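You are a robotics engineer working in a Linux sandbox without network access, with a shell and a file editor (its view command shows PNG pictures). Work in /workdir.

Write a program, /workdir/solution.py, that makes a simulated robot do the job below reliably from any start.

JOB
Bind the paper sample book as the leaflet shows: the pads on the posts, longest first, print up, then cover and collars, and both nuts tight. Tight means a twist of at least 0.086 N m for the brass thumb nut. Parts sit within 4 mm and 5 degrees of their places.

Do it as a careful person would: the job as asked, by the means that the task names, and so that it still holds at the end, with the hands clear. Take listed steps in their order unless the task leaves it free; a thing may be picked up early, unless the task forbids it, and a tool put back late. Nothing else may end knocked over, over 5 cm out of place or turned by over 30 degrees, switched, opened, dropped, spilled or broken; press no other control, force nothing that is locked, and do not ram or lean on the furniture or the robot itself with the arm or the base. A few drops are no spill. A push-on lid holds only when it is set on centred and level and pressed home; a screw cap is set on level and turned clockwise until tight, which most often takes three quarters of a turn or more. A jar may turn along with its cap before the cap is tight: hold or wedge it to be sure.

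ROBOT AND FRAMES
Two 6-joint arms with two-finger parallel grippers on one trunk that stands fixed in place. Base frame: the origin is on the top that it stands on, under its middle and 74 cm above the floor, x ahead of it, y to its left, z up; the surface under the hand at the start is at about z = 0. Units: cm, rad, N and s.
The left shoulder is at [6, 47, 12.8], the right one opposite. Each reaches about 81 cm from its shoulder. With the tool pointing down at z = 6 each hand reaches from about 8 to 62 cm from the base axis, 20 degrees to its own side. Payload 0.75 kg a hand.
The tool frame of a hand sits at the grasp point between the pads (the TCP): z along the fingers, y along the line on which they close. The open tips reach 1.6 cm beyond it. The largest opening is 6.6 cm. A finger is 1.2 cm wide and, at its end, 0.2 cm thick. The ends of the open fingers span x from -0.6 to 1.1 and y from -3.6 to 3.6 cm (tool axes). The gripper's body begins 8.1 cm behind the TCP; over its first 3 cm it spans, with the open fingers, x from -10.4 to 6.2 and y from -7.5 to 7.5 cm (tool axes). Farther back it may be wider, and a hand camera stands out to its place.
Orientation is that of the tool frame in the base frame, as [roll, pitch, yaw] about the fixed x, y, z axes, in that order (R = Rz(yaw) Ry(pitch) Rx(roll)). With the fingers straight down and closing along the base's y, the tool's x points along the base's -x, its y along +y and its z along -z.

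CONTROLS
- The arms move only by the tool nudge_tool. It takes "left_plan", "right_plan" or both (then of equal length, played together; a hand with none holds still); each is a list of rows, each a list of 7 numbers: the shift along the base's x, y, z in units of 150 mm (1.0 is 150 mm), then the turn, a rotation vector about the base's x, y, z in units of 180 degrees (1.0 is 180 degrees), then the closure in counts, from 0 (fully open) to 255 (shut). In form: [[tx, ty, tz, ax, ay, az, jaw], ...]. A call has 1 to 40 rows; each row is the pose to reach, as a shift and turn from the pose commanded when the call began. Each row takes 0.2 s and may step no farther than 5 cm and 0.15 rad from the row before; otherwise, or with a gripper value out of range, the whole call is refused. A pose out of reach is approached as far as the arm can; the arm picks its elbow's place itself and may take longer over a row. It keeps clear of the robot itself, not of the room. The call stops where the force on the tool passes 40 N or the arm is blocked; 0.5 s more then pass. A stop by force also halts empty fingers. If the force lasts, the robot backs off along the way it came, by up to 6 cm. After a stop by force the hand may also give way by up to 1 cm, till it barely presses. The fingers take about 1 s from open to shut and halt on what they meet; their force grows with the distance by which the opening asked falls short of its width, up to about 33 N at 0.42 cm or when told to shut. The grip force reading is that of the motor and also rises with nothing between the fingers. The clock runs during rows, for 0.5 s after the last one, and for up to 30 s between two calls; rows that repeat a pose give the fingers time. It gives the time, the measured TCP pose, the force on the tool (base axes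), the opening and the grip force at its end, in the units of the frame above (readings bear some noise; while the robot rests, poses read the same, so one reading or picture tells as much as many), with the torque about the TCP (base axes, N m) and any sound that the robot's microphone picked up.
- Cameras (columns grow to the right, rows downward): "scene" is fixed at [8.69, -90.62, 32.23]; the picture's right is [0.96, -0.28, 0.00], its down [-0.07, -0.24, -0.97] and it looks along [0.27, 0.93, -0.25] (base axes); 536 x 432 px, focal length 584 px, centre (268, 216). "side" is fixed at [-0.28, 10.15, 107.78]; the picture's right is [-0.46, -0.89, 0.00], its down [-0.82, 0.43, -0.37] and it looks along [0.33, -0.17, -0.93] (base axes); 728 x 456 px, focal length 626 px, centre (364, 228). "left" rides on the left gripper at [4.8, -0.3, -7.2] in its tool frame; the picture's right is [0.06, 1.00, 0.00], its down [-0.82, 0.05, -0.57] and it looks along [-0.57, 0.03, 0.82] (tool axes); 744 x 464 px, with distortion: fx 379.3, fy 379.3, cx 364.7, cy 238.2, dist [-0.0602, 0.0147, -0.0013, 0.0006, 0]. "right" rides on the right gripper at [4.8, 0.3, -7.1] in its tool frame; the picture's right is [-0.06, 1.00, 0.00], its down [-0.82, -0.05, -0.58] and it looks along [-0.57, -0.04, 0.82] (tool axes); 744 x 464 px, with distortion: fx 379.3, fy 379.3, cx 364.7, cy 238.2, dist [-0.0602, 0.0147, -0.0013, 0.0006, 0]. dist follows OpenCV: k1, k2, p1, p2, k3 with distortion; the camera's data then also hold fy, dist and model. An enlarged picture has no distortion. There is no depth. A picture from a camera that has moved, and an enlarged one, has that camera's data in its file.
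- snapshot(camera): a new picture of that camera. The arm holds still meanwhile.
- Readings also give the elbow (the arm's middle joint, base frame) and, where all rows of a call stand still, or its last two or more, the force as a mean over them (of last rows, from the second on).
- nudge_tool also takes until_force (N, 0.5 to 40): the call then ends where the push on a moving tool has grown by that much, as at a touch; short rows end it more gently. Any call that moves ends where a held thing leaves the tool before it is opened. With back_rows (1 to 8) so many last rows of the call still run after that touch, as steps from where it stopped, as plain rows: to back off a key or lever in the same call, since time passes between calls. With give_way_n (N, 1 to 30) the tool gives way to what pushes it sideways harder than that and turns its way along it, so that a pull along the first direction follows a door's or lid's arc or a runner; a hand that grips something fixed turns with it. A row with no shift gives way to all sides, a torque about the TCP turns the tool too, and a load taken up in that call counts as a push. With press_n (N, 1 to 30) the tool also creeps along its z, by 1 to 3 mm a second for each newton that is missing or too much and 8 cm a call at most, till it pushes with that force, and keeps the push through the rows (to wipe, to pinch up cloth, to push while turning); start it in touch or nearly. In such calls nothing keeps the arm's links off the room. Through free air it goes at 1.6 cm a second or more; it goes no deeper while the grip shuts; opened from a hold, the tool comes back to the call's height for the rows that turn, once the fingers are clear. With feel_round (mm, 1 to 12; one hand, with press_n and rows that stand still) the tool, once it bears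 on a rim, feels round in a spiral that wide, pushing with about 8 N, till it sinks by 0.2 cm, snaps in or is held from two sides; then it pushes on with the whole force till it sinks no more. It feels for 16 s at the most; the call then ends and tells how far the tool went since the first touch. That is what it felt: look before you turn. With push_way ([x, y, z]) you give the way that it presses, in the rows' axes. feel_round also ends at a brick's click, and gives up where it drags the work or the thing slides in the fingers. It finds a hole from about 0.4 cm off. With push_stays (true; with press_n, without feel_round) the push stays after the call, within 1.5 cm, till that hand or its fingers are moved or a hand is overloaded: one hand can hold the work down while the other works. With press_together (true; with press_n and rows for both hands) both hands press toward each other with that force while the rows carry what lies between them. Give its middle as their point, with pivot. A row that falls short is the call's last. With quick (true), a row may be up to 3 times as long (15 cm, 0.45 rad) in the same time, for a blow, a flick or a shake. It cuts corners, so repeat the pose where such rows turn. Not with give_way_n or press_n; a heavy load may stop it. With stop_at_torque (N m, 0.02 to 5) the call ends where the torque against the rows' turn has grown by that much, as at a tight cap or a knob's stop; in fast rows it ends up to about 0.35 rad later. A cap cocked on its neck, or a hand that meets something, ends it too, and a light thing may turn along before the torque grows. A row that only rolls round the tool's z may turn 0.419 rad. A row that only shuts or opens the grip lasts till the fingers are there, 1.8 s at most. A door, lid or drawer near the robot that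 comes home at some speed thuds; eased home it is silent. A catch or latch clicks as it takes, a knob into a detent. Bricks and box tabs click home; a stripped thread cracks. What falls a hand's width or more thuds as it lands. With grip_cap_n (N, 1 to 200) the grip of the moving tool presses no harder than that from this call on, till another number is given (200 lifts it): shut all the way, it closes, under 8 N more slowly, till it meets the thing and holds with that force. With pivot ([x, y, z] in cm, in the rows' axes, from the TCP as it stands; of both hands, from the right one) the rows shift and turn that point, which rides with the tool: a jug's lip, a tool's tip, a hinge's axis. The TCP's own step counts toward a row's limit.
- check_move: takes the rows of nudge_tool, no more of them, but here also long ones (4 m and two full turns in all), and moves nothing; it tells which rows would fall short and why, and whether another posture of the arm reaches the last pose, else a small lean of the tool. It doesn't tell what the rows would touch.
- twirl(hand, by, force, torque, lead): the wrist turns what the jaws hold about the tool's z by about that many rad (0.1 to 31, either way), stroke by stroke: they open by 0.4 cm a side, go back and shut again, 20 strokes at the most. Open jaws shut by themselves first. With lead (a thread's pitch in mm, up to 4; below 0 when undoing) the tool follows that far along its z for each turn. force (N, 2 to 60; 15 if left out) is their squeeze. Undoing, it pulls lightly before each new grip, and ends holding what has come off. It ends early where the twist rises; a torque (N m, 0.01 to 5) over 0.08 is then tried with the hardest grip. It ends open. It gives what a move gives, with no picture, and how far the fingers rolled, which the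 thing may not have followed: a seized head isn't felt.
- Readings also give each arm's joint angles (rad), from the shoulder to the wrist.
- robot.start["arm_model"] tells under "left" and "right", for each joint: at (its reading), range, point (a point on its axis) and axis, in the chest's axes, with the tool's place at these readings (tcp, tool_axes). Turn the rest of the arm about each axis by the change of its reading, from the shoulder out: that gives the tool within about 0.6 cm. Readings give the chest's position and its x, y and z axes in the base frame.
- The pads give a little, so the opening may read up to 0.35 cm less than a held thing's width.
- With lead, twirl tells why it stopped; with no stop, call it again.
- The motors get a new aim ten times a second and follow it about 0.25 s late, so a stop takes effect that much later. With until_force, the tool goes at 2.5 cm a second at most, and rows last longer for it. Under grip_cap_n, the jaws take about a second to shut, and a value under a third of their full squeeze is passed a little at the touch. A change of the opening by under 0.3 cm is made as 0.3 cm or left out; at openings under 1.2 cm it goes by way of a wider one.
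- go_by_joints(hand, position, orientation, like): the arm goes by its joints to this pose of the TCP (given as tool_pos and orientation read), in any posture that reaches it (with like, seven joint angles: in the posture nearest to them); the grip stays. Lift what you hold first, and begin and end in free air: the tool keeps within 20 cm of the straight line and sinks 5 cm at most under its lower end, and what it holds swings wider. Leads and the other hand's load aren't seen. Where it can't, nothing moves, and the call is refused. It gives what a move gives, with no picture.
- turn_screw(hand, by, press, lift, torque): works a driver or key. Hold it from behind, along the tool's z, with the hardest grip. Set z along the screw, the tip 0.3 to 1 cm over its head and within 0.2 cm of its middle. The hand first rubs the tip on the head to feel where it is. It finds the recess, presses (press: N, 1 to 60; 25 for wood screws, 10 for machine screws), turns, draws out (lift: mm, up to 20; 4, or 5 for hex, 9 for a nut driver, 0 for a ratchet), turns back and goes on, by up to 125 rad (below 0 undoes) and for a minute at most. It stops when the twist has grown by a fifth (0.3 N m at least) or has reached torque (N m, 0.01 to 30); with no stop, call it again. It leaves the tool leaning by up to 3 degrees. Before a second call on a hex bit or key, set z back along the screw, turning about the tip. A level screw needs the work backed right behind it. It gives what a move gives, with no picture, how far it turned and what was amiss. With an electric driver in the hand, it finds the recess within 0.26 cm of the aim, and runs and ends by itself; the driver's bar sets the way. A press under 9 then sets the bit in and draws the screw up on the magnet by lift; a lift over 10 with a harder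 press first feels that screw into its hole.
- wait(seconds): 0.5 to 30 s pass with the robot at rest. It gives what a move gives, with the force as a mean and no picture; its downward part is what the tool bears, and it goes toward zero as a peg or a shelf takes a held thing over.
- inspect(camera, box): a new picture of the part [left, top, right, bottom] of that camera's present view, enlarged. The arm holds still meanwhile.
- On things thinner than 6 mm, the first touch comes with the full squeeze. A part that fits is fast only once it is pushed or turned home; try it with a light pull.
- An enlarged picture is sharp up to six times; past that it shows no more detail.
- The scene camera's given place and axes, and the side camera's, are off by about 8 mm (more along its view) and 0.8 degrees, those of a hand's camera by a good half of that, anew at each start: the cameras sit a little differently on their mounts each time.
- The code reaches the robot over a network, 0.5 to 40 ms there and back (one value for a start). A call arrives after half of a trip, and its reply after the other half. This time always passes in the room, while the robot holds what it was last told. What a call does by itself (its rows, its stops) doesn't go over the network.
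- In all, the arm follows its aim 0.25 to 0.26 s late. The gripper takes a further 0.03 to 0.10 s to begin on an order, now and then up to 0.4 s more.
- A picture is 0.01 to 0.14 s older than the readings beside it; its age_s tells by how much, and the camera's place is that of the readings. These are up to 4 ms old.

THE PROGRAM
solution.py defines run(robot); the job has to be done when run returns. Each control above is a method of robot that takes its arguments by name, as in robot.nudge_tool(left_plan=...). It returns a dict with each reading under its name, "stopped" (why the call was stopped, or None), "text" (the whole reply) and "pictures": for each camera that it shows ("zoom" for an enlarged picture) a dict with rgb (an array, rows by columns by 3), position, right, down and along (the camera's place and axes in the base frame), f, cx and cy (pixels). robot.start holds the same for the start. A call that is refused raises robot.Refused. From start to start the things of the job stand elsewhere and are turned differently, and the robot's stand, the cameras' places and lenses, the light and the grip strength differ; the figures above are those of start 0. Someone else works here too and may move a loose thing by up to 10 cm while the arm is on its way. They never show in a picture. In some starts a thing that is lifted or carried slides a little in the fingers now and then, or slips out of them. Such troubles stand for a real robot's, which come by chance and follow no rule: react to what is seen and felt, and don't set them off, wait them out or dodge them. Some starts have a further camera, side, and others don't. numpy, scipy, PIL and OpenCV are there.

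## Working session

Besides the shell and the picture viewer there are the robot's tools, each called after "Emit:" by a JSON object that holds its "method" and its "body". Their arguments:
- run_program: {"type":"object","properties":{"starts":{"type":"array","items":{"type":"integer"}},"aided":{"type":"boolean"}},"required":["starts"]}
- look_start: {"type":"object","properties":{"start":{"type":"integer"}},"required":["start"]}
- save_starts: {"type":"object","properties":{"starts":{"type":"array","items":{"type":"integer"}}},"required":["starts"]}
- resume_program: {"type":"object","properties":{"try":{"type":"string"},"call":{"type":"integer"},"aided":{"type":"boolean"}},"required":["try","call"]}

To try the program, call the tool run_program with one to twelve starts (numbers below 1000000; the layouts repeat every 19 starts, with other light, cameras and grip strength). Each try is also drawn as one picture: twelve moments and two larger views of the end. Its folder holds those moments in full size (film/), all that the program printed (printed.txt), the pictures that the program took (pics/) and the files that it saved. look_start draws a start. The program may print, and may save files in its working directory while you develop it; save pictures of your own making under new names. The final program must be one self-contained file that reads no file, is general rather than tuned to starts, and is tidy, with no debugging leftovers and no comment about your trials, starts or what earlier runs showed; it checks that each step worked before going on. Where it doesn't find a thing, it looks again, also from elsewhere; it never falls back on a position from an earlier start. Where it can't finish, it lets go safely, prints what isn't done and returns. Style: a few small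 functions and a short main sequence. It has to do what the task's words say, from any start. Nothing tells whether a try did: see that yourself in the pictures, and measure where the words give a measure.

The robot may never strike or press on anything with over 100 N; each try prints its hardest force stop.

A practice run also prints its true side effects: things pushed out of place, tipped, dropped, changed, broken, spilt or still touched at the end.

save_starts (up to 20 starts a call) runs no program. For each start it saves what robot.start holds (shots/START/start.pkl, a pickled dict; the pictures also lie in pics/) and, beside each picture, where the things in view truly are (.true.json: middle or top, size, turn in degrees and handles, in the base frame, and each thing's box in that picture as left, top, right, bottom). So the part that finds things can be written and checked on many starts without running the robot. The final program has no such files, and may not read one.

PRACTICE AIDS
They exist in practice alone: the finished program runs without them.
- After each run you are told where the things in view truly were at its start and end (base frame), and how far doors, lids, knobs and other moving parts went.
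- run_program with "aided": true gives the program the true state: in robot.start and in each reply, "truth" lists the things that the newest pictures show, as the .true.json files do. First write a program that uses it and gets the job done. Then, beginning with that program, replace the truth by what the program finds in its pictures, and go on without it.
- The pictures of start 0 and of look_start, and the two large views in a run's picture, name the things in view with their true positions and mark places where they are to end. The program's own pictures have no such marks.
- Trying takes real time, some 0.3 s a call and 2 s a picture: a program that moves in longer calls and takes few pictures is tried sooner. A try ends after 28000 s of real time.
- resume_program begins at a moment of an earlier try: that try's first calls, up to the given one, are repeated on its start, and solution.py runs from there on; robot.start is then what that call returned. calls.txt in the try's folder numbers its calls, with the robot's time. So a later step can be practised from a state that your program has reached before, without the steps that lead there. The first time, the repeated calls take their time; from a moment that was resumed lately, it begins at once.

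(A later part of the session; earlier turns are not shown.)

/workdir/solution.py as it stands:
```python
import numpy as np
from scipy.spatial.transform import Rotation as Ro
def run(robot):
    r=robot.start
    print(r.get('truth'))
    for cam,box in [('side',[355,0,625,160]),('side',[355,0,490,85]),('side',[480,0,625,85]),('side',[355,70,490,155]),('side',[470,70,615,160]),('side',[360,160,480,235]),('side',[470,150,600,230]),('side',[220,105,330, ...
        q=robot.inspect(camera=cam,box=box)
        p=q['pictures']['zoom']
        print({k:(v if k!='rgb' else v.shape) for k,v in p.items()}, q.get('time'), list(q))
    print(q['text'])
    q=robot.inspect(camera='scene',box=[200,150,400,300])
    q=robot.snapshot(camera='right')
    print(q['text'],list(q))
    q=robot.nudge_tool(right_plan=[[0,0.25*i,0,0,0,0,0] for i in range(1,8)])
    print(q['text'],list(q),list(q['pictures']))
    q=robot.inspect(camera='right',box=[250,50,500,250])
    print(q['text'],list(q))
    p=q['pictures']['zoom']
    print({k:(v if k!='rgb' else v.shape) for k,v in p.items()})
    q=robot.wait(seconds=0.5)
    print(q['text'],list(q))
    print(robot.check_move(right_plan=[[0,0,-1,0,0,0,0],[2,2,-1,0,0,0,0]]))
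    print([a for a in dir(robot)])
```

Emit:
{"method": "run_program", "body": {"starts": [4], "aided": true}}

```text
start 4: the program ran to its end; ended at 3 s after 14 calls; force stops 0; side effects: none; picture: runs/004_start4/film.png
truly, at the start (base frame, cm): black sample pad middle [30.4, -48.9, 1.7], turned -93.0 degrees; purple sample pad middle [24.5, 30.8, 1.7], turned -81.0 degrees; blue sample pad middle [27.3, 13.9, 1.7], turned -81.0 degrees; teal sample pad middle [31.3, -31.7, 1.7], turned -93.0 degrees; green sample pad middle [25.9, 22.3, 1.7], turned -81.0 degrees; yellow sample pad middle [31.8, -23.1, 1.7], turned -93.0 degrees; orange sample pad middle [30.9, -40.3, 1.7], turned -93.0 degrees; red sample pad middle [28.7, 5.4, 1.7], turned -81.0 degrees; pink sample pad middle [47.5, 22.5, 1.7], turned -126.0 degrees; leather cover middle [42.4, 15.5, 1.7], turned -126.0 degrees; steel collar middle [50.6, -53.8, 0.3], turned -6.0 degrees; steel collar middle [43.7, -1.2, 0.3], turned -132.0 degrees; brass thumb nut middle [21.2, -22.5, 0.6], turned 53.0 degrees; brass thumb nut middle [40.6, -38.4, 0.6], turned -167.0 degrees; ribbed rest middle [31.1, -36.0, 0.7], turned -93.0 degrees; peg board middle [47.0, -32.0, 0.7], turned -90.0 degrees
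truly, at the end (base frame, cm): black sample pad middle [30.4, -48.9, 1.7], turned -93.0 degrees; purple sample pad middle [24.5, 30.8, 1.7], turned -81.0 degrees; blue sample pad middle [27.3, 13.9, 1.7], turned -81.0 degrees; teal sample pad middle [31.3, -31.7, 1.7], turned -93.0 degrees; green sample pad middle [25.9, 22.3, 1.7], turned -81.0 degrees; yellow sample pad middle [31.8, -23.1, 1.7], turned -93.0 degrees; orange sample pad middle [30.9, -40.3, 1.7], turned -93.0 degrees; red sample pad middle [28.7, 5.4, 1.7], turned -81.0 degrees; pink sample pad middle [47.5, 22.5, 1.7], turned -126.0 degrees; leather cover middle [42.4, 15.5, 1.7], turned -126.0 degrees; steel collar middle [50.6, -53.8, 0.3], turned -6.0 degrees; steel collar middle [43.7, -1.2, 0.3], turned -132.0 degrees; brass thumb nut middle [21.2, -22.5, 0.6], turned 53.0 degrees; brass thumb nut middle [40.6, -38.4, 0.6], turned -167.0 degrees; back board middle [31.3, -10.0, 4.4], turned -90.0 degrees; ribbed rest middle [31.1, -36.0, 0.7], turned -93.0 degrees
4, 2.0]}, {'name': 'purple sample pad', 'centre': [24.5, 30.8, 1.7], 'size': [5.6, 18.5, 0.6], 'yaw': -81.0, 'tilt': 0, 'foot_top_z': [1.4, 2.0]}, {'name': 'blue sample pad', 'centre': [27.3, 13.9, 1.7], 'size': [5.6, 17.0, 0.6], 'yaw': -81.0, 'tilt': 0, 'foot_top_z': [1.4, 2.0]}, {'name': 'teal sample pad', 'centre': [31.3, -31.7, 1.7], 'size': [5.6, 15.5, 0.6], 'yaw': -93.0, 'tilt': 0, 'foot_top_z': [1.4, 2.0]}, {'name': 'green sample pad', 'centre': [25.9, 22.3, 1.7], 'size': [5.6, 14.0, 0.6], 'yaw': -81.0, 'tilt': 0, 'foot_top_z': [1.4, 2.0]}, {'name': 'yellow sample pad', 'centre': [31.8, -23.1, 1.7], 'size': [5.6, 12.5, 0.6], 'yaw': -93.0, 'tilt': 0, 'foot_top_z': [1.4, 2.0]}, {'name': 'orange sample pad', 'centre': [30.9, -40.3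, 1.7], 'size': [5.6, 11.0, 0.6], 'yaw': -93.0, 'tilt': 0, 'foot_top_z': [1.4, 2.0]}, {'name': 'red sample pad', 'centre': [28.7, 5.4, 1.7], 'size': [5.6, 9.5, 0.6], 'yaw': -81.0, 'tilt': 0, 'foot_top_z': [1.4, 2.0]}, {'name': 'pink sample pad', 'centre': [47.5, 22.5, 1.7], 'size': [5.6, 8.0, 0.6], 'yaw': -126.0, 'tilt': 0, 'foot_top_z': [1.4, 2.0]}, {'name': 'leather cover', 'centre': [42.4, 15.5, 1.7], 'size': [5.6, 6.5, 0.5], 'yaw': -126.0, 'tilt': 0, 'foot_top_z': [1.4, 1.9]}, {'name': 'steel collar', 'centre': [50.6, -53.8, 0.3], 'size': [1.5, 1.5, 0.6], 'yaw': -6.0, 'tilt': 0, 'foot_top_z': [0.0, 0.6]}, {'name': 'steel collar', 'centre': [43.7, -1.2, 0.3], 'size': [1.5, 1.5, 0.6], 'yaw': -132.0, 'tilt': 0, 'foot_top_z': [0.0, 0.6]}, {'name': 'brass thumb nut', 'centre': [21.2, -22.5, 0.6], 'size': [1.5, 1.5, 1.2], 'yaw': 53.0, 'tilt': 0, 'foot_top_z': [0.0, 1.2]}, {'name': 'brass thumb nut', 'centre': [40.6, -38.4, 0.6], 'size': [1.5, 1.5, 1.2], 'yaw': -167.0, 'tilt': 0, 'foot_top_z': [0.0, 1.2]}, {'name': 'back board', 'centre': [31.3, -10.0, 4.4], 'size': [5.6, 20.8, 7.9], 'yaw': -90.0, 'tilt': 0, 'foot_top_z': [0.4, 8.3]}, {'name': 'ribbed rest', 'centre': [31.1, -36.0, 0.7], 'size': [34.4, 6.2, 1.4], 'yaw': -93.0, 'tilt': 0, 'foot_top_z': [0.0, 1.4]}], 'pictures': {}}
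['Refused', '__class__', '__delattr__', '__dict__', '__dir__', '__doc__', '__eq__', '__firstlineno__', '__format__', '__ge__', '__getattr__', '__getattribute__', '__getstate__', '__gt__', '__hash__', '__init__', '__init_subclass__', '__le__', '__lt__', '__module__', '__ne__', '__new__', '__reduce__', '__reduce_ex__', '__repr__', '__setattr__', '__sizeof__', '__static_attributes__', '__str__', '__subclasshook__', '__weakref__', '_answer', '_n', 'start']
```

```bash
cd /workdir; ls runs/004_start4 runs/004_start4/*/; cat runs/004_start4/calls.txt; cut -c1-700 runs/004_start4/printed.txt
```

```text
runs/004_start4:
calls.txt
film
film.png
pics
printed.txt
solution.py

runs/004_start4/film/:
00_0s.png
01_0s.png
02_0s.png
03_0s.png
04_0s.png
05_0s.png
06_3s.png
07_3s.png
08_3s.png
09_3s.png
10_3s.png
11_3s.png

runs/004_start4/pics/:
000_left.json
000_left.png
000_right.json
000_right.png
000_scene.json
000_scene.png
000_side.json
000_side.png
001_zoom.json
001_zoom.png
002_zoom.json
002_zoom.png
003_zoom.json
003_zoom.png
004_zoom.json
004_zoom.png
005_zoom.json
005_zoom.png
006_zoom.json
006_zoom.png
007_zoom.json
007_zoom.png
008_zoom.json
008_zoom.png
009_zoom.json
009_zoom.png
010_right.json
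010_right.png
012_zoom.json
012_zoom.png
1 0.1 s inspect
2 0.1 s inspect
3 0.1 s inspect
4 0.1 s inspect
5 0.1 s inspect
6 0.1 s inspect
7 0.1 s inspect
8 0.1 s inspect
9 0.1 s inspect
10 0.1 s snapshot
11 2.0 s nudge_tool
12 2.1 s inspect
13 3.1 s wait
14 3.1 s check_move
[{'name': 'black sample pad', 'centre': [30.4, -48.9, 1.7], 'size': [5.6, 20.0, 0.6], 'yaw': -93.0, 'tilt': 0, 'foot_top_z': [1.4, 2.0]}, {'name': 'purple sample pad', 'centre': [24.5, 30.8, 1.7], 'size': [5.6, 18.5, 0.6], 'yaw': -81.0, 'tilt': 0, 'foot_top_z': [1.4, 2.0]}, {'name': 'blue sample pad', 'centre': [27.3, 13.9, 1.7], 'size': [5.6, 17.0, 0.6], 'yaw': -81.0, 'tilt': 0, 'foot_top_z': [1.4, 2.0]}, {'name': 'teal sample pad', 'centre': [31.3, -31.7, 1.7], 'size': [5.6, 15.5, 0.6], 'yaw': -93.0, 'tilt': 0, 'foot_top_z': [1.4, 2.0]}, {'name': 'green sample pad', 'centre': [25.9, 22.3, 1.7], 'size': [5.6, 14.0, 0.6], 'yaw': -81.0, 'tilt': 0, 'foot_top_z': [1.4, 2.0]}, {'name': 'yellow s
{'position': array([ -7.83,  -8.09, 112.3 ]), 'right': array([ 0.1382, -0.9904,  0.    ]), 'down': array([-0.9303, -0.1298, -0.343 ]), 'along': array([ 0.3397,  0.0474, -0.9394]), 'f': 1657.4, 'cx': 24.3, 'cy': 614.8, 'age_s': 0.031, 'rgb': (456, 728, 3)} None ['stopped', 'text', '2.70 times; it has an f, cx and cy of its own', 'truth', 'pictures']
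{'position': array([ -7.83,  -8.09, 112.3 ]), 'right': array([ 0.1382, -0.9904,  0.    ]), 'down': array([-0.9303, -0.1298, -0.343 ]), 'along': array([ 0.3397,  0.0474, -0.9394]), 'f': 3297.7, 'cx': 50.2, 'cy': 1223.2, 'age_s': 0.041, 'rgb': (456, 728, 3)} None ['stopped', 'text', '5.36 times; it has an f, cx and cy of its own', 'truth', 'pictures']
{'position': array([ -7.83,  -8.09, 112.3 ]), 'right': array([ 0.1382, -0.9904,  0.    ]), 'down': array([-0.9303, -0.1298, -0.343 ]), 'along': array([ 0.3397,  0.0474, -0.9394]), 'f': 3086.3, 'cx': -582.4, 'cy': 1144.7, 'age_s': 0.051, 'rgb': (456, 728, 3)} None ['stopped', 'text', '5.02 times; it has an f, cx and cy of its own', 'truth', 'pictures']
{'position': array([ -7.83,  -8.09, 112.3 ]), 'right': array([ 0.1382, -0.9904,  0.    ]), 'down': array([-0.9303, -0.1298, -0.343 ]), 'along': array([ 0.3397,  0.0474, -0.9394]), 'f': 3297.7, 'cx': 50.2, 'cy': 847.6, 'age_s': 0.028, 'rgb': (456, 728, 3)} None ['stopped', 'text', '5.36 times; it has an f, cx and cy of its own', 'truth', 'pictures']
{'position': array([ -7.83,  -8.09, 112.3 ]), 'right': array([ 0.1382, -0.9904,  0.    ]), 'down': array([-0.9303, -0.1298, -0.343 ]), 'along': array([ 0.3397,  0.0474, -0.9394]), 'f': 3086.3, 'cx': -532.2, 'cy': 795.3, 'age_s': 0.038, 'rgb': (456, 728, 3)} None ['stopped', 'text', '5.02 times; it has an f, cx and cy of its own', 'truth', 'pictures']
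{'position': array([ -7.83,  -8.09, 112.3 ]), 'right': array([ 0.1382, -0.9904,  0.    ]), 'down': array([-0.9303, -0.1298, -0.343 ]), 'along': array([ 0.3397,  0.0474, -0.9394]), 'f': 3729.2, 'cx': 24.3, 'cy': 413.0, 'age_s': 0.048, 'rgb': (456, 728, 3)} None ['stopped', 'text', '6.07 times; it has an f, cx and cy of its own', 'truth', 'pictures']
{'position': array([ -7.83,  -8.09, 112.3 ]), 'right': array([ 0.1382, -0.9904,  0.    ]), 'down': array([-0.9303, -0.1298, -0.343 ]), 'along': array([ 0.3397,  0.0474, -0.9394]), 'f': 3442.4, 'cx': -593.6, 'cy': 440.8, 'age_s': 0.034, 'rgb': (456, 728, 3)} None ['stopped', 'text', '5.60 times; it has an f, cx and cy of its own', 'truth', 'pictures']
{'position': array([ -7.83,  -8.09, 112.3 ]), 'right': array([ 0.1382, -0.9904,  0.    ]), 'down': array([-0.9303, -0.1298, -0.343 ]), 'along': array([ 0.3397,  0.0474, -0.9394]), 'f': 3114.5, 'cx': 814.9, 'cy': 623.2, 'age_s': 0.044, 'rgb': (456, 728, 3)} None ['stopped', 'text', '5.07 times; it has an f, cx and cy of its own', 'truth', 'pictures']
5.07 times; it has an f, cx and cy of its own
taken ['stopped', 'text', 'taken', 'truth', 'pictures']
time: 2.0
left_tool_pos: [39.66, 47.06, 25.6]
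left_orientation: [3.14, -0.009, 3.14]
left_wrist_force: [2.2, -0.1, 2.4]
left_moment: [0.04, 0.2, 0.0]
left_opening: 6.6
left_grip_force: 0.1
left_joint angles: [0.0, -0.068, 0.0, 1.557, -0.002, 1.662, -0.003]
left_elbow: [9.91, 47.0, 43.11]
right_tool_pos: [26.47, -11.97, 25.73]
right_orientation: [-3.131, 0.0, -3.14]
right_wrist_force: [-3.2, -7.1, -4.6]
right_moment: [0.07, -0.05, 0.02]
right_opening: 6.6
right_grip_force: 0.0
right_joint angles: [1.044, 0.175, 0.0, 1.248, -0.005, 1.728, 1.04]
right_elbow: [11.58, -37.41, 41.28]
right joints allow a turn about the tool's z of: [1.92, -4.014]
chest position: [-0.01, -0.01, 12.81]
chest axes: [[1.0, 0.0, 0.0], [0.0, 1.0, 0.0], [0.0, 0.0, 1.0]] ['stopped', 'text', 'time', 'left_tool_pos', 'left_orientation', 'left_wrist_force', 'left_moment', 'left_opening', 'left_grip_force', 'left_joint angles', 'left_elbow', 'right_tool_pos', 'right_orientation', 'right_wrist_force', 'right_moment', 'right_opening', 'right_grip_force', 'right_joint angles', 'right_elbow', "right joints allow a turn about the tool's z of", 'chest position', 'chest axes', 'truth', 'pictures'] []
2.27 times; it has an f, cx and cy of its own ['stopped', 'text', '2.27 times; it has an f, cx and cy of its own', 'truth', 'pictures']
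{'position': array([ 21.64, -11.59,  32.87]), 'right': array([ 0.0581,  0.9983, -0.0115]), 'down': array([ 0.8165, -0.0409,  0.576 ]), 'along': array([ 0.5745, -0.0428, -0.8174]), 'f': 860.0, 'cx': 348.1, 'cy': 434.6, 'age_s': 0.047, 'rgb': (462, 744, 3)}
time: 3.1
left_tool_pos: [39.66, 47.06, 25.59]
left_orientation: [3.14, -0.009, 3.14]
left_wrist_force: [0.5, -0.8, 2.8]
left_mean force: [1.33, -0.18, 1.68]
left_moment: [0.04, 0.18, 0.03]
left_opening: 6.6
left_grip_force: 0.1
left_joint angles: [0.0, -0.068, 0.0, 1.557, -0.002, 1.662, -0.003]
left_elbow: [9.91, 47.0, 43.11]
right_tool_pos: [26.52, -11.84, 25.76]
right_orientation: [-3.131, 0.0, -3.14]
right_wrist_force: [-4.6, -7.1, -4.3]
right_mean force: [-3.91, -7.57, -5.38]
right_moment: [0.12, -0.07, 0.02]
right_opening: 6.6
right_grip_force: 0.0
right_joint angles: [1.045, 0.18, 0.0, 1.241, -0.005, 1.73, 1.042]
right_elbow: [11.63, -37.3, 41.31]
chest position: [-0.01, -0.01, 12.81]
chest axes: [[1.0, 0.0, 0.0], [0.0, 1.0, 0.0], [0.0, 0.0, 1.0]] ['stopped', 'text', 'time', 'left_tool_pos', 'left_orientation', 'left_wrist_force', 'left_mean force', 'left_moment', 'left_opening', 'left_grip_force', 'left_joint angles', 'left_elbow', 'right_tool_pos', 'right_orientation', 'right_wrist_force', 'right_mean force', 'right_moment', 'right_opening', 'right_grip_force', 'right_joint angles', 'right_elbow', 'chest position', 'chest axes', 'truth', 'pictures']
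{'stopped': None, 'text': 'right hand would fall short: row 2 (row 2: the arm is stretched; short by 24.8 cm and 0.0 rad; no clear posture reaches the last pose from here)', 'right hand would fall short': 'row 2 (row 2: the arm is stretched; short by 24.8 cm and 0.0 rad; no clear posture reaches the last pose from here)', 'truth': [{'name': 'black sample pad', 'centre': [30.4, -48.9, 1.7], 'size': [5.6, 20.0, 0.6], 'yaw': -93.0, 'tilt': 0, 'foot_top_z': [1.4, 2.0]}, {'name': 'purple sample pad', 'centre': [24.5, 30.8, 1.7], 'size': [5.6, 18.5, 0.6], 'yaw': -81.0, 'tilt': 0, 'foot_top_z': [1.4, 2.0]}, {'name': 'blue sample pad', 'centre': [27.3, 13.9, 1.7], 'size': [5.6, 17.0, 0.6], 'yaw': -8
['Refused', '__class__', '__delattr__', '__dict__', '__dir__', '__doc__', '__eq__', '__firstlineno__', '__format__', '__ge__', '__getattr__', '__getattribute__', '__getstate__', '__gt__', '__hash__', '__init__', '__init_subclass__', '__le__', '__lt__', '__module__', '__ne__', '__new__', '__reduce__', '__reduce_ex__', '__repr__', '__setattr__', '__sizeof__', '__static_attributes__', '__str__', '__subclasshook__', '__weakref__', '_answer', '_n', 'start']
```

```bash
cd /workdir; cat > mont.py <<'E'
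import sys,cv2,numpy as np
def montage(ims,cols=2,out='v.png',w=None,labels=None):
    if w: ims=[cv2.resize(i,(w,int(i.shape[0]*w/i.shape[1])),interpolation=cv2.INTER_AREA) for i in ims]
    H=max(i.shape[0] for i in ims);W=max(i.shape[1] for i in ims)
    rows=(len(ims)+cols-1)//cols
    M=np.zeros((rows*H,cols*W,3),np.uint8)
    for k,i in enumerate(ims):
        y,x=(k//cols)*H,(k%cols)*W
        M[y:y+i.shape[0],x:x+i.shape[1]]=i
        if labels: cv2.putText(M,str(labels[k]),(x+4,y+16),0,0.5,(0,255,255),1)
    cv2.imwrite(out,M)
if __name__=='__main__':
    a=sys.argv[1:]
    cols=int(a[0]); w=int(a[1])
    montage([cv2.imread(f) for f in a[2:]],cols,w=w or None,labels=[f.split('/')[-1][:-4] for f in a[2:]])
E
python3 mont.py 2 0 runs/004_start4/pics/00[2-7]_zoom.png; cp v.png v1.png; python3 mont.py 2 0 runs/004_start4/pics/00[89]_zoom.png runs/004_start4/pics/01[02]*.png
```

```text
(no output)
```

View /workdir/v1.png

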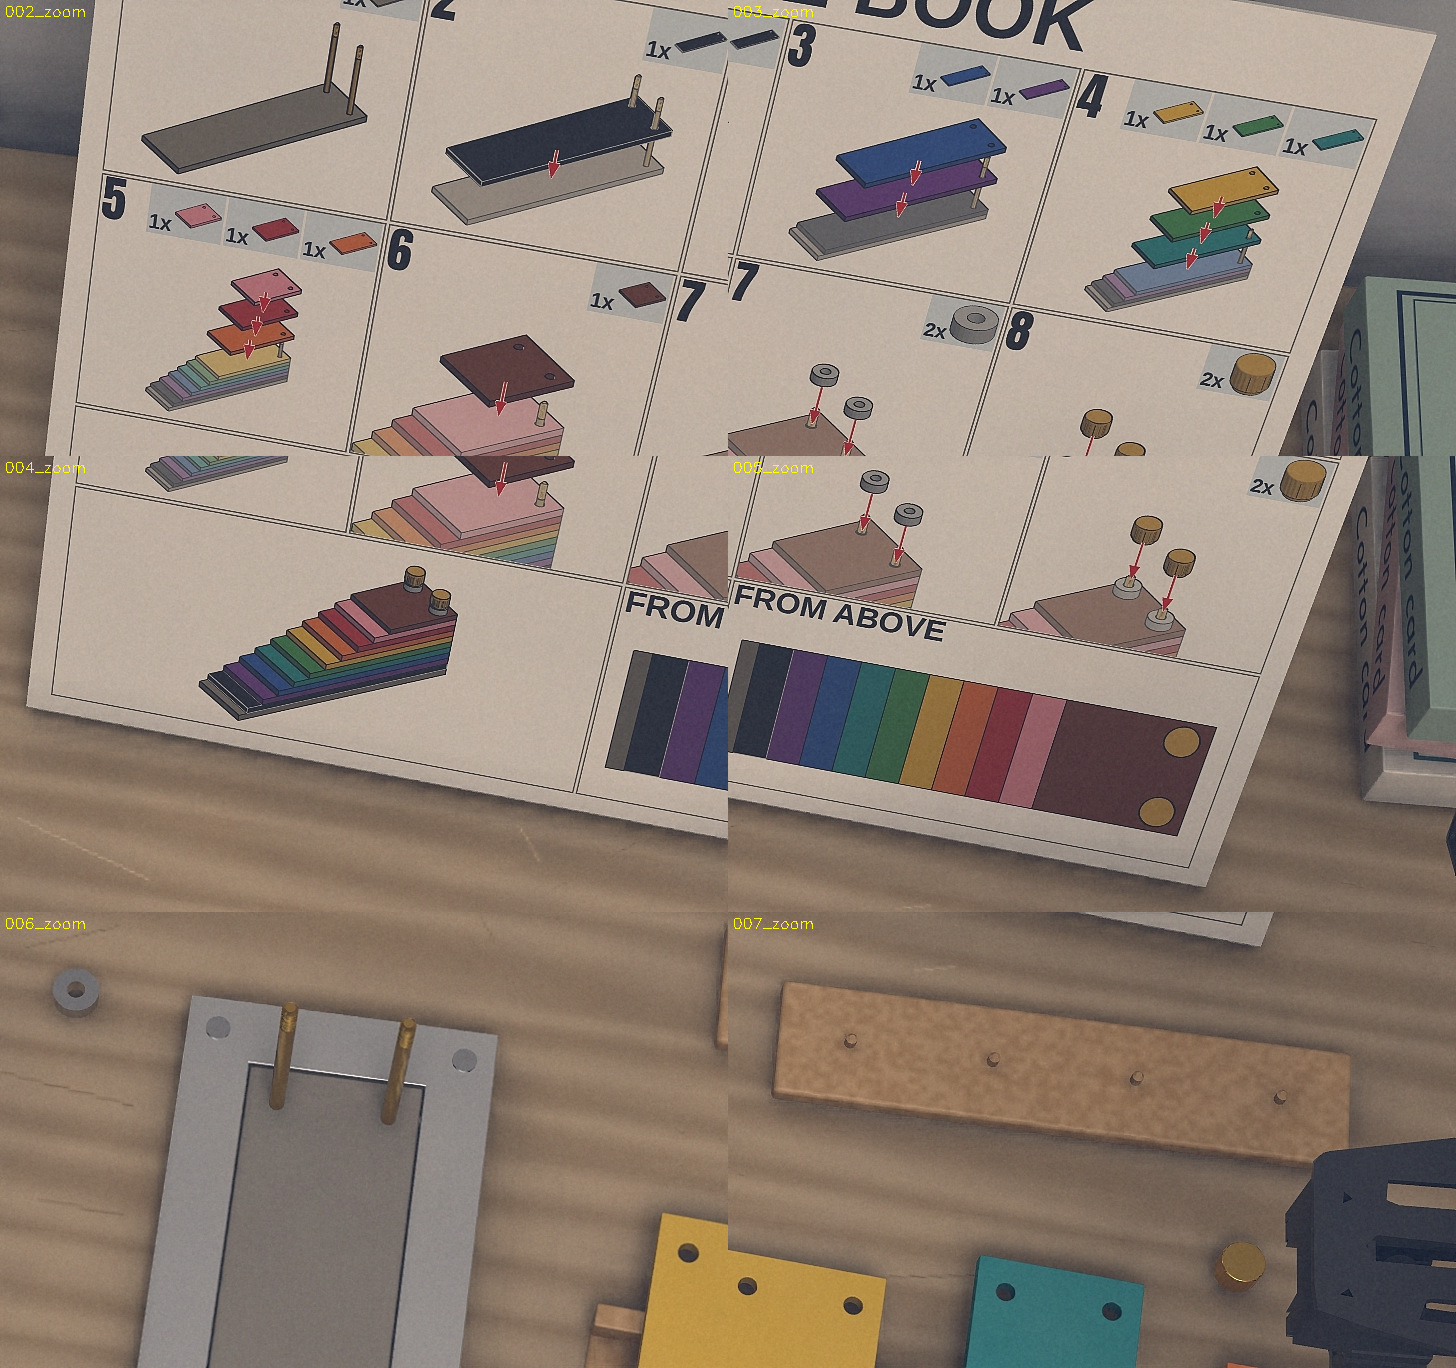

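View /workdir/v.png

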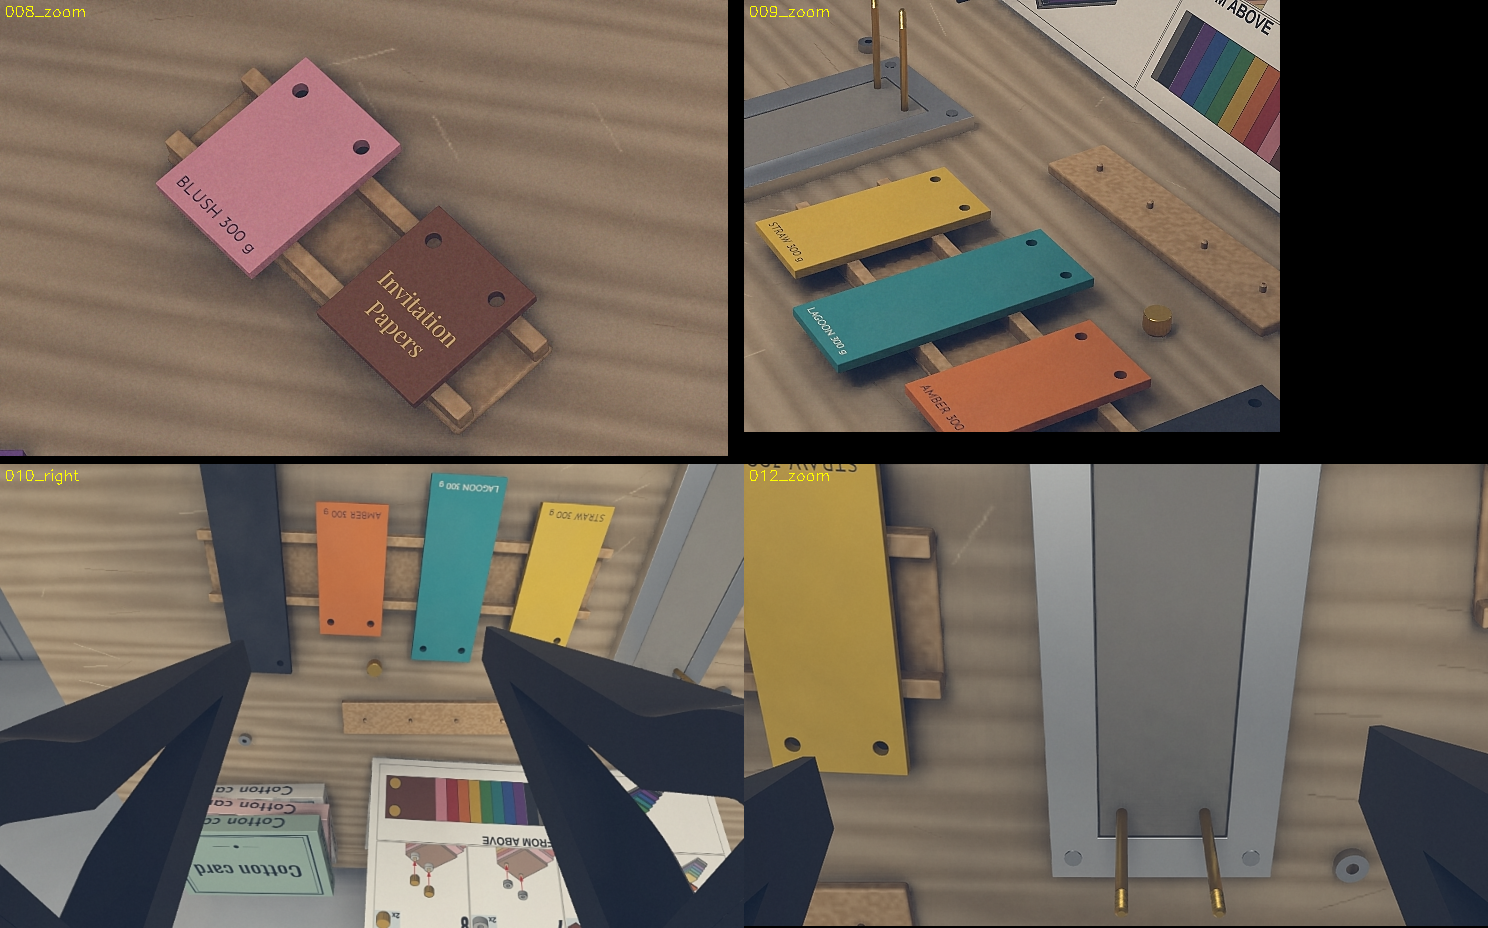

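```bash
cd /workdir; cat > tab2.py <<'E'
import json,glob,pickle,numpy as np,os
for s in sorted(map(int,os.listdir('shots')),key=lambda s:(s%19,s)):
    T={}
    for f in sorted(glob.glob(f'shots/{s}/pics/*.true.json')):
        for t in json.load(open(f))['things']:
            T[(t['name'],tuple(t['centre']))]=t
    st=pickle.load(open(f'shots/{s}/start.pkl','rb'))
    if s<19 and s not in (2,14): continue
    print(s%19,s,'f',st['pictures']['left']['f'],st['pictures']['left']['rgb'].shape[:2],st['pictures']['left']['dist'][:2],'; '.join(f"{k[0][:7]} {k[1][0]},{k[1][1]},{k[1][2]}"+(f" tilt{t['tilt']}" if t['tilt'] else '') for k,t in sorted(T.items()) if 'nut' in k[0] or 'collar' in k[0] or 'back' in k[0] or 'black' in k[0]))
E
python3 tab2.py; python3 mont.py 3 500 shots/{1,5,9,13,16,33,100,1005,20008,500010,900012,999999}/pics/000_right.png
```

```text
0 19 f 379.3 (464, 744) [-0.0602  0.0147] back bo 31.3,0.0,4.4; black s 32.1,-36.9,1.7; brass t 41.1,-45.1,0.6; brass t 50.4,-6.5,0.6; steel c 15.8,-6.3,0.3; steel c 46.6,-6.0,0.3
0 1007 f 379.3 (464, 744) [-0.0602  0.0147] back bo 31.3,0.0,4.4; black s 32.1,-36.9,1.7; brass t 41.1,-45.1,0.6; brass t 50.4,-6.5,0.6; steel c 15.8,-6.3,0.3; steel c 46.6,-6.0,0.3
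1 20008 f 379.3 (464, 744) [-0.0602  0.0147] back bo 31.3,10.0,4.4; black s 20.6,-28.1,1.7; brass t 43.5,-26.0,0.6; brass t 49.0,13.4,0.6; steel c 33.7,17.2,0.3; steel c 34.2,-6.7,0.3
1 900012 f 379.3 (464, 744) [-0.0602  0.0147] back bo 31.3,10.0,4.4; black s 20.7,-28.1,1.7; brass t 43.6,-26.0,0.6; brass t 49.0,13.4,0.6; steel c 33.7,17.2,0.3; steel c 34.2,-6.7,0.3
2 2 f 379.3 (464, 744) [-0.0602  0.0147] back bo 31.3,10.0,4.4; black s 25.1,-32.0,1.7; brass t 29.7,0.6,0.6; brass t 44.9,-21.1,0.7 tilt90; steel c 20.1,3.0,0.3 tilt180; steel c 43.0,0.6,0.3
2 21 f 379.3 (464, 744) [-0.0602  0.0147] back bo 31.3,10.0,4.4; black s 25.1,-32.0,1.7; brass t 29.7,0.6,0.6; brass t 44.9,-21.1,0.7 tilt90; steel c 20.1,3.0,0.3 tilt180; steel c 43.0,0.6,0.3
2 40 f 379.3 (464, 744) [-0.0602  0.0147] back bo 31.3,10.0,4.4; black s 25.1,-32.0,1.7; brass t 29.7,0.6,0.6; brass t 44.9,-21.1,0.7 tilt90; steel c 20.1,3.0,0.3 tilt180; steel c 43.0,0.6,0.3
2 20009 f 379.3 (464, 744) [-0.0602  0.0147] back bo 31.3,10.0,4.4; black s 25.1,-32.0,1.7; brass t 29.7,0.6,0.6; brass t 44.9,-21.1,0.7 tilt90; steel c 20.1,3.0,0.3 tilt180; steel c 43.0,0.6,0.3
2 900013 f 379.3 (464, 744) [-0.0602  0.0147] black s 25.1,-32.0,1.7; brass t 29.7,0.6,0.6; brass t 44.9,-21.1,0.7 tilt90; steel c 20.1,3.0,0.3 tilt180; steel c 43.0,0.6,0.3
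5 100 f 379.3 (464, 744) [-0.0602  0.0147] back bo 31.3,10.0,4.4; black s 27.6,-28.5,1.7; brass t 48.7,13.7,0.6; brass t 50.9,-23.9,0.6; steel c 54.8,-16.3,0.3
6 101 f 379.3 (464, 744) [-0.0602  0.0147] back bo 31.3,10.0,4.4; black s 29.2,-27.1,1.7; brass t 48.7,7.8,0.6; brass t 49.1,-10.1,1.4; steel c 38.6,-10.6,0.3; steel c 38.6,-0.1,0.3
6 500010 f 379.3 (464, 744) [-0.0602  0.0147] back bo 31.3,10.0,4.4; black s 29.2,-27.1,1.7; brass t 48.7,7.8,0.6; brass t 49.1,-10.1,1.4; steel c 38.6,-10.6,0.3; steel c 38.6,-0.1,0.3
7 102 f 379.3 (464, 744) [-0.0602  0.0147] black s 28.2,-51.5,1.7; brass t 41.3,-26.2,0.6; brass t 51.8,-23.4,0.6; steel c 21.1,-25.4,0.3; steel c 52.8,-28.6,0.3
7 500011 f 379.3 (464, 744) [-0.0602  0.0147] black s 28.2,-51.5,1.7; brass t 41.3,-26.2,0.6; brass t 51.8,-23.4,0.6; steel c 21.1,-25.4,0.3; steel c 52.8,-28.6,0.3
8 103 f 379.3 (464, 744) [-0.0602  0.0147] black s 26.3,-52.3,1.7; brass t 40.2,-18.0,0.6; brass t 40.9,-37.3,0.6; steel c 35.0,-2.2,0.3; steel c 55.2,-40.3,0.3
9 104 f 379.3 (464, 744) [-0.0602  0.0147] back bo 31.3,10.0,4.4; black s 24.9,-29.6,1.7; brass t 32.9,3.3,0.6; brass t 43.0,-25.5,0.6; steel c 38.1,-31.3,0.3; steel c 48.5,7.7,0.3
10 999999 f 379.3 (464, 744) [-0.0602  0.0147] black s 29.7,-47.5,1.7; brass t 23.7,-12.4,0.6; brass t 50.4,-10.3,0.6; steel c 38.5,8.2,0.3; steel c 48.2,-1.9,0.3
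14 14 f 379.3 (464, 744) [-0.0602  0.0147] back bo 31.3,0.0,4.4; black s 27.5,-39.7,1.7; brass t 27.3,-7.4,0.6 tilt180; brass t 35.0,-6.6,0.6; steel c 43.1,-8.8,0.3; steel c 52.1,6.3,0.3
14 33 f 379.3 (464, 744) [-0.0602  0.0147] back bo 31.3,0.0,4.4; black s 27.5,-39.7,1.7; brass t 27.3,-7.4,0.6 tilt180; brass t 35.0,-6.6,0.6; steel c 43.1,-8.8,0.3; steel c 52.1,6.3,0.3
14 52 f 379.3 (464, 744) [-0.0602  0.0147] black s 27.5,-39.7,1.7; brass t 27.3,-7.4,0.6 tilt180; brass t 35.0,-6.6,0.6; steel c 43.1,-8.8,0.3; steel c 52.1,6.3,0.3
17 1005 f 379.3 (464, 744) [-0.0602  0.0147] black s 30.8,-51.5,1.7; brass t 17.5,-20.2,0.6; brass t 52.2,1.2,0.6; steel c 26.7,-1.7,0.3; steel c 51.0,-9.1,0.3
18 1006 f 379.3 (464, 744) [-0.0602  0.0147] black s 32.8,-53.6,1.7; brass t 16.1,-37.6,0.6; brass t 34.9,6.0,0.6; steel c 49.4,1.0,0.3; steel c 52.5,-21.8,0.3
```

View /workdir/v.png

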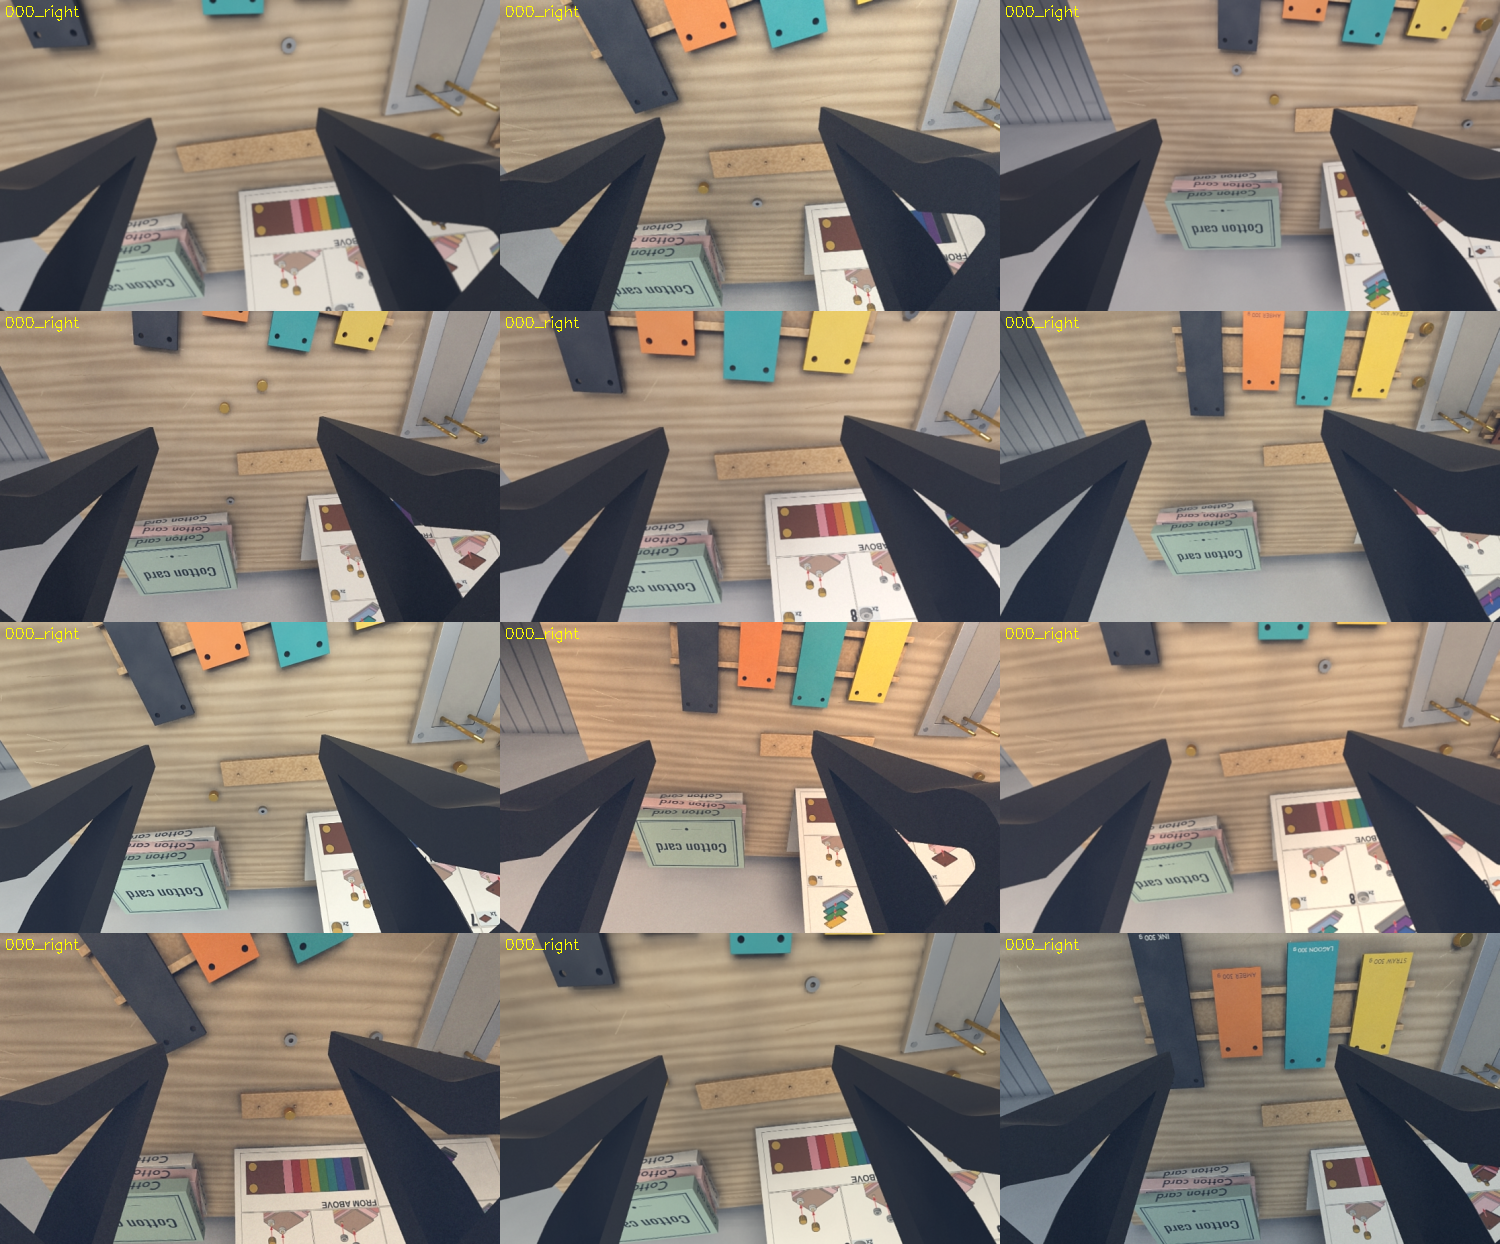

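```bash
cd /workdir; mkdir -p dev; cat > dev/devlog.py <<'E'
import pickle, time
class Log:
    """dev wrapper: records calls and replies"""
    def __init__(s, robot):
        s._r=robot; s.log=[]; s.Refused=robot.Refused; s.start=robot.start; s.n=0
        s.log.append(dict(n=0,name='start',args={},rep=s._slim(robot.start)))
    def _slim(s,q):
        d={k:v for k,v in q.items() if k!='pictures'}
        d['pictures']={c:{k:v for k,v in p.items() if k!='rgb'} for c,p in q.get('pictures',{}).items()}
        return d
    def __getattr__(s,name):
        f=getattr(s._r,name)
        def g(**kw):
            s.n+=1
            q=f(**kw)
            s.log.append(dict(n=s.n,name=name,args=kw,rep=s._slim(q)))
            return q
        return g
    def note(s,tag,**kw):
        s.log.append(dict(n=s.n,name='note',tag=tag,args=kw,rep={}))
    def save(s):
        pickle.dump(s.log,open('log.pkl','wb'))
E
cat > dev/simple.py <<'E'
import numpy as np
from scipy.spatial.transform import Rotation as Ro
DOWN=np.diag([-1.,1,-1])
def ori(yaw=0,tilt=0):
    return Ro.from_euler('z',yaw,degrees=True).as_matrix()@Ro.from_euler('y',-tilt,degrees=True).as_matrix()@DOWN
class Arm:
    def __init__(s,robot,side):
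        s.r=robot;s.side=side;s.q=robot.start;s.jaw=0
    @property
    def p(s): return np.array(s.q[s.side+'_tool_pos'])
    @property
    def R(s): return Ro.from_euler('xyz',s.q[s.side+'_orientation']).as_matrix()
    def rel(s,d,w=(0,0,0),hold=0,step=3.0,**kw):
        d=np.array(d,float);w=np.array(w,float)
        n=int(max(1,np.ceil(np.linalg.norm(d)/step),np.ceil(np.linalg.norm(w)/0.12)))
        rows=[[*(d*i/n/15),*(w*i/n/np.pi),s.jaw] for i in range(1,n+1)]
        rows+=[rows[-1]]*hold
        rows=[[float(v) for v in r] for r in rows]
        s.q=s.r.nudge_tool(**{s.side+'_plan':rows},**kw)
        return s.q
    def go(s,p,R=None,hold=2,**kw):
        R=s.R if R is None else R
        return s.rel(np.array(p)-s.p,Ro.from_matrix(R@s.R.T).as_rotvec(),hold,**kw)
    def show(s,tag=''):
        q=s.q;a=s.side
        print(tag,'t',q['time'],'p',q[a+'_tool_pos'],'o',q[a+'_orientation'],'F',q[a+'_wrist_force'],'M',q[a+'_moment'],'op',q[a+'_opening'],q[a+'_grip_force'],q['stopped'])
    def snap(s): return s.r.snapshot(camera=s.side)
    def zoom(s,box): return s.r.inspect(camera=s.side,box=box)
E
cat > dev/exp1.py <<'E'
def run(robot):
    robot=Log(robot)
    try: main(robot)
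    finally: robot.save()
def main(robot):
    a=Arm(robot,'right')
    a.go([26,-10,24],ori());a.show('go');a.snap()
    for j in (60,120,200,255,0):
        a.jaw=j;a.rel([0,0,0],hold=4);a.show(f'jaw{j}');a.snap()
    for p,y,t in [([26,-10,16],0,0),([30,-10,14],0,-20),([24,-14,14],25,0),([24,-4,14],-25,0),([33,-10,11],0,0),([36,-10,11],0,-15),([30,-10,11],0,15),([36,-10,11],0,0)]:
        a.go(p,ori(y,t));a.show(f'go {p} {y} {t}');a.snap();a.zoom([186,0,558,232])
    for ax in range(3):
        for sg,n in ((1,4),(-1,7),(1,5)):
            for i in range(n):
                d=np.zeros(3);d[ax]=0.1*sg
                a.rel(d);a.show(f'step {ax} {sg}');a.snap()
    for i in range(4):
        a.q=robot.wait(seconds=1);a.show('wait')
    a.snap()
E
cat dev/devlog.py dev/simple.py dev/exp1.py > solution.py
```

```text
(no output)
```

Emit:
{"method": "run_program", "body": {"starts": [4]}}

```text
start 4: the program ran to its end; ended at 66 s after 137 calls; force stops 0; side effects: none; picture: runs/005_start4/film.png
truly, at the start (base frame, cm): black sample pad middle [30.4, -48.9, 1.7], turned -93.0 degrees; purple sample pad middle [24.5, 30.8, 1.7], turned -81.0 degrees; blue sample pad middle [27.3, 13.9, 1.7], turned -81.0 degrees; teal sample pad middle [31.3, -31.7, 1.7], turned -93.0 degrees; green sample pad middle [25.9, 22.3, 1.7], turned -81.0 degrees; yellow sample pad middle [31.8, -23.1, 1.7], turned -93.0 degrees; orange sample pad middle [30.9, -40.3, 1.7], turned -93.0 degrees; red sample pad middle [28.7, 5.4, 1.7], turned -81.0 degrees; pink sample pad middle [47.5, 22.5, 1.7], turned -126.0 degrees; leather cover middle [42.4, 15.5, 1.7], turned -126.0 degrees; steel collar middle [50.6, -53.8, 0.3], turned -6.0 degrees; steel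 collar middle [43.7, -1.2, 0.3], turned -132.0 degrees; brass thumb nut middle [21.2, -22.5, 0.6], turned 53.0 degrees; brass thumb nut middle [40.6, -38.4, 0.6], turned -167.0 degrees; ribbed rest middle [31.1, -36.0, 0.7], turned -93.0 degrees; peg board middle [47.0, -32.0, 0.7], turned -90.0 degrees
truly, at the end (base frame, cm): black sample pad middle [30.4, -48.9, 1.7], turned -93.0 degrees; purple sample pad middle [24.5, 30.8, 1.7], turned -81.0 degrees; blue sample pad middle [27.3, 13.9, 1.7], turned -81.0 degrees; teal sample pad middle [31.3, -31.7, 1.7], turned -93.0 degrees; green sample pad middle [25.9, 22.3, 1.7], turned -81.0 degrees; yellow sample pad middle [31.8, -23.1, 1.7], turned -93.0 degrees; orange sample pad middle [30.9, -40.3, 1.7], turned -93.0 degrees; red sample pad middle [28.7, 5.4, 1.7], turned -81.0 degrees; pink sample pad middle [47.5, 22.5, 1.7], turned -126.0 degrees; leather cover middle [42.4, 15.5, 1.7], turned -126.0 degrees; steel collar middle [50.6, -53.8, 0.3], turned -6.0 degrees; steel collar middle [43.7, -1.2, 0.3], turned -132.0 degrees; brass thumb nut middle [21.2, -22.5, 0.6], turned 53.0 degrees; brass thumb nut middle [40.6, -38.4, 0.6], turned -167.0 degrees; back board middle [31.3, -10.0, 4.4], turned -90.0 degrees; peg board middle [47.0, -32.0, 0.7], turned -90.0 degrees
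1, -6.8, -2.8] M [0.13, -0.12, 0.05] op 6.54 0.0 None
step 2 1 t 49.7 p [36.14, -9.99, 12.05] o [3.124, 0.019, 3.138] F [-3.5, -4.5, -1.6] M [0.09, -0.13, 0.03] op 6.54 0.1 None
step 2 1 t 50.4 p [36.11, -10.02, 12.07] o [3.126, 0.017, 3.138] F [-5.7, -7.2, -2.7] M [0.12, -0.14, 0.0] op 6.54 0.2 None
step 2 1 t 51.1 p [36.09, -10.04, 12.08] o [3.127, 0.016, 3.138] F [-4.0, -5.1, -2.8] M [0.12, -0.14, 0.05] op 6.54 0.0 None
step 2 1 t 51.8 p [36.09, -10.06, 12.09] o [3.129, 0.016, 3.138] F [-3.7, -4.7, -2.9] M [0.08, -0.11, 0.05] op 6.54 0.0 None
step 2 -1 t 52.5 p [36.1, -10.05, 12.11] o [3.129, 0.016, 3.138] F [-3.9, -5.0, -0.5] M [-0.02, 0.04, 0.02] op 6.54 0.0 None
step 2 -1 t 53.2 p [36.1, -10.03, 12.12] o [3.128, 0.016, 3.138] F [-2.3, -5.1, 0.1] M [-0.11, 0.08, -0.02] op 6.54 0.2 None
step 2 -1 t 54.0 p [36.13, -9.99, 12.12] o [3.126, 0.017, 3.138] F [-2.3, -3.9, -0.5] M [-0.1, 0.1, 0.0] op 6.54 0.1 None
step 2 -1 t 54.7 p [36.16, -9.93, 12.14] o [3.124, 0.019, 3.138] F [-1.1, -1.3, 0.5] M [-0.14, 0.1, 0.0] op 6.54 0.1 None
step 2 -1 t 55.4 p [36.18, -9.9, 12.13] o [3.122, 0.021, 3.138] F [-1.3, -0.9, 0.4] M [-0.15, 0.1, 0.02] op 6.54 0.1 None
step 2 -1 t 56.1 p [36.2, -9.88, 12.1] o [3.121, 0.021, 3.138] F [-1.2, -2.0, 1.1] M [-0.14, 0.09, 0.02] op 6.54 0.0 None
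step 2 -1 t 56.8 p [36.23, -9.81, 12.09] o [3.119, 0.025, 3.138] F [1.1, 1.3, 2.8] M [-0.08, 0.09, 0.01] op 6.54 0.1 None
step 2 1 t 57.5 p [36.23, -9.81, 12.07] o [3.119, 0.023, 3.138] F [0.2, -0.1, 2.7] M [-0.07, 0.01, 0.01] op 6.54 0.1 None
step 2 1 t 58.3 p [36.22, -9.81, 12.06] o [3.119, 0.023, 3.138] F [0.3, -0.4, 0.8] M [0.0, -0.05, 0.03] op 6.54 0.0 None
step 2 1 t 59.0 p [36.21, -9.82, 12.05] o [3.119, 0.023, 3.138] F [-1.4, -1.1, 0.3] M [0.13, -0.09, 0.04] op 6.54 0.1 None
step 2 1 t 59.7 p [36.18, -9.85, 12.04] o [3.121, 0.021, 3.138] F [-1.5, -2.3, -0.3] M [0.13, -0.15, 0.04] op 6.54 0.1 None
step 2 1 t 60.4 p [36.15, -9.89, 12.04] o [3.122, 0.021, 3.138] F [0.0, -2.1, -0.1] M [0.13, -0.08, 0.0] op 6.54 0.1 None
wait t 61.9 p [36.15, -9.89, 12.04] o [3.122, 0.019, 3.138] F [-1.1, -1.8, -0.4] M [0.11, -0.12, 0.0] op 6.54 0.0 None
wait t 63.4 p [36.15, -9.89, 12.04] o [3.122, 0.019, 3.138] F [-0.6, -1.2, -0.3] M [0.1, -0.09, -0.02] op 6.54 0.1 None
wait t 64.9 p [36.15, -9.89, 12.04] o [3.122, 0.019, 3.138] F [-0.9, 0.1, 0.3] M [0.09, -0.11, 0.02] op 6.54 0.0 None
wait t 66.4 p [36.15, -9.89, 12.04] o [3.122, 0.019, 3.138] F [-0.9, 0.0, -0.4] M [0.06, -0.11, 0.01] op 6.54 0.0 None
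```

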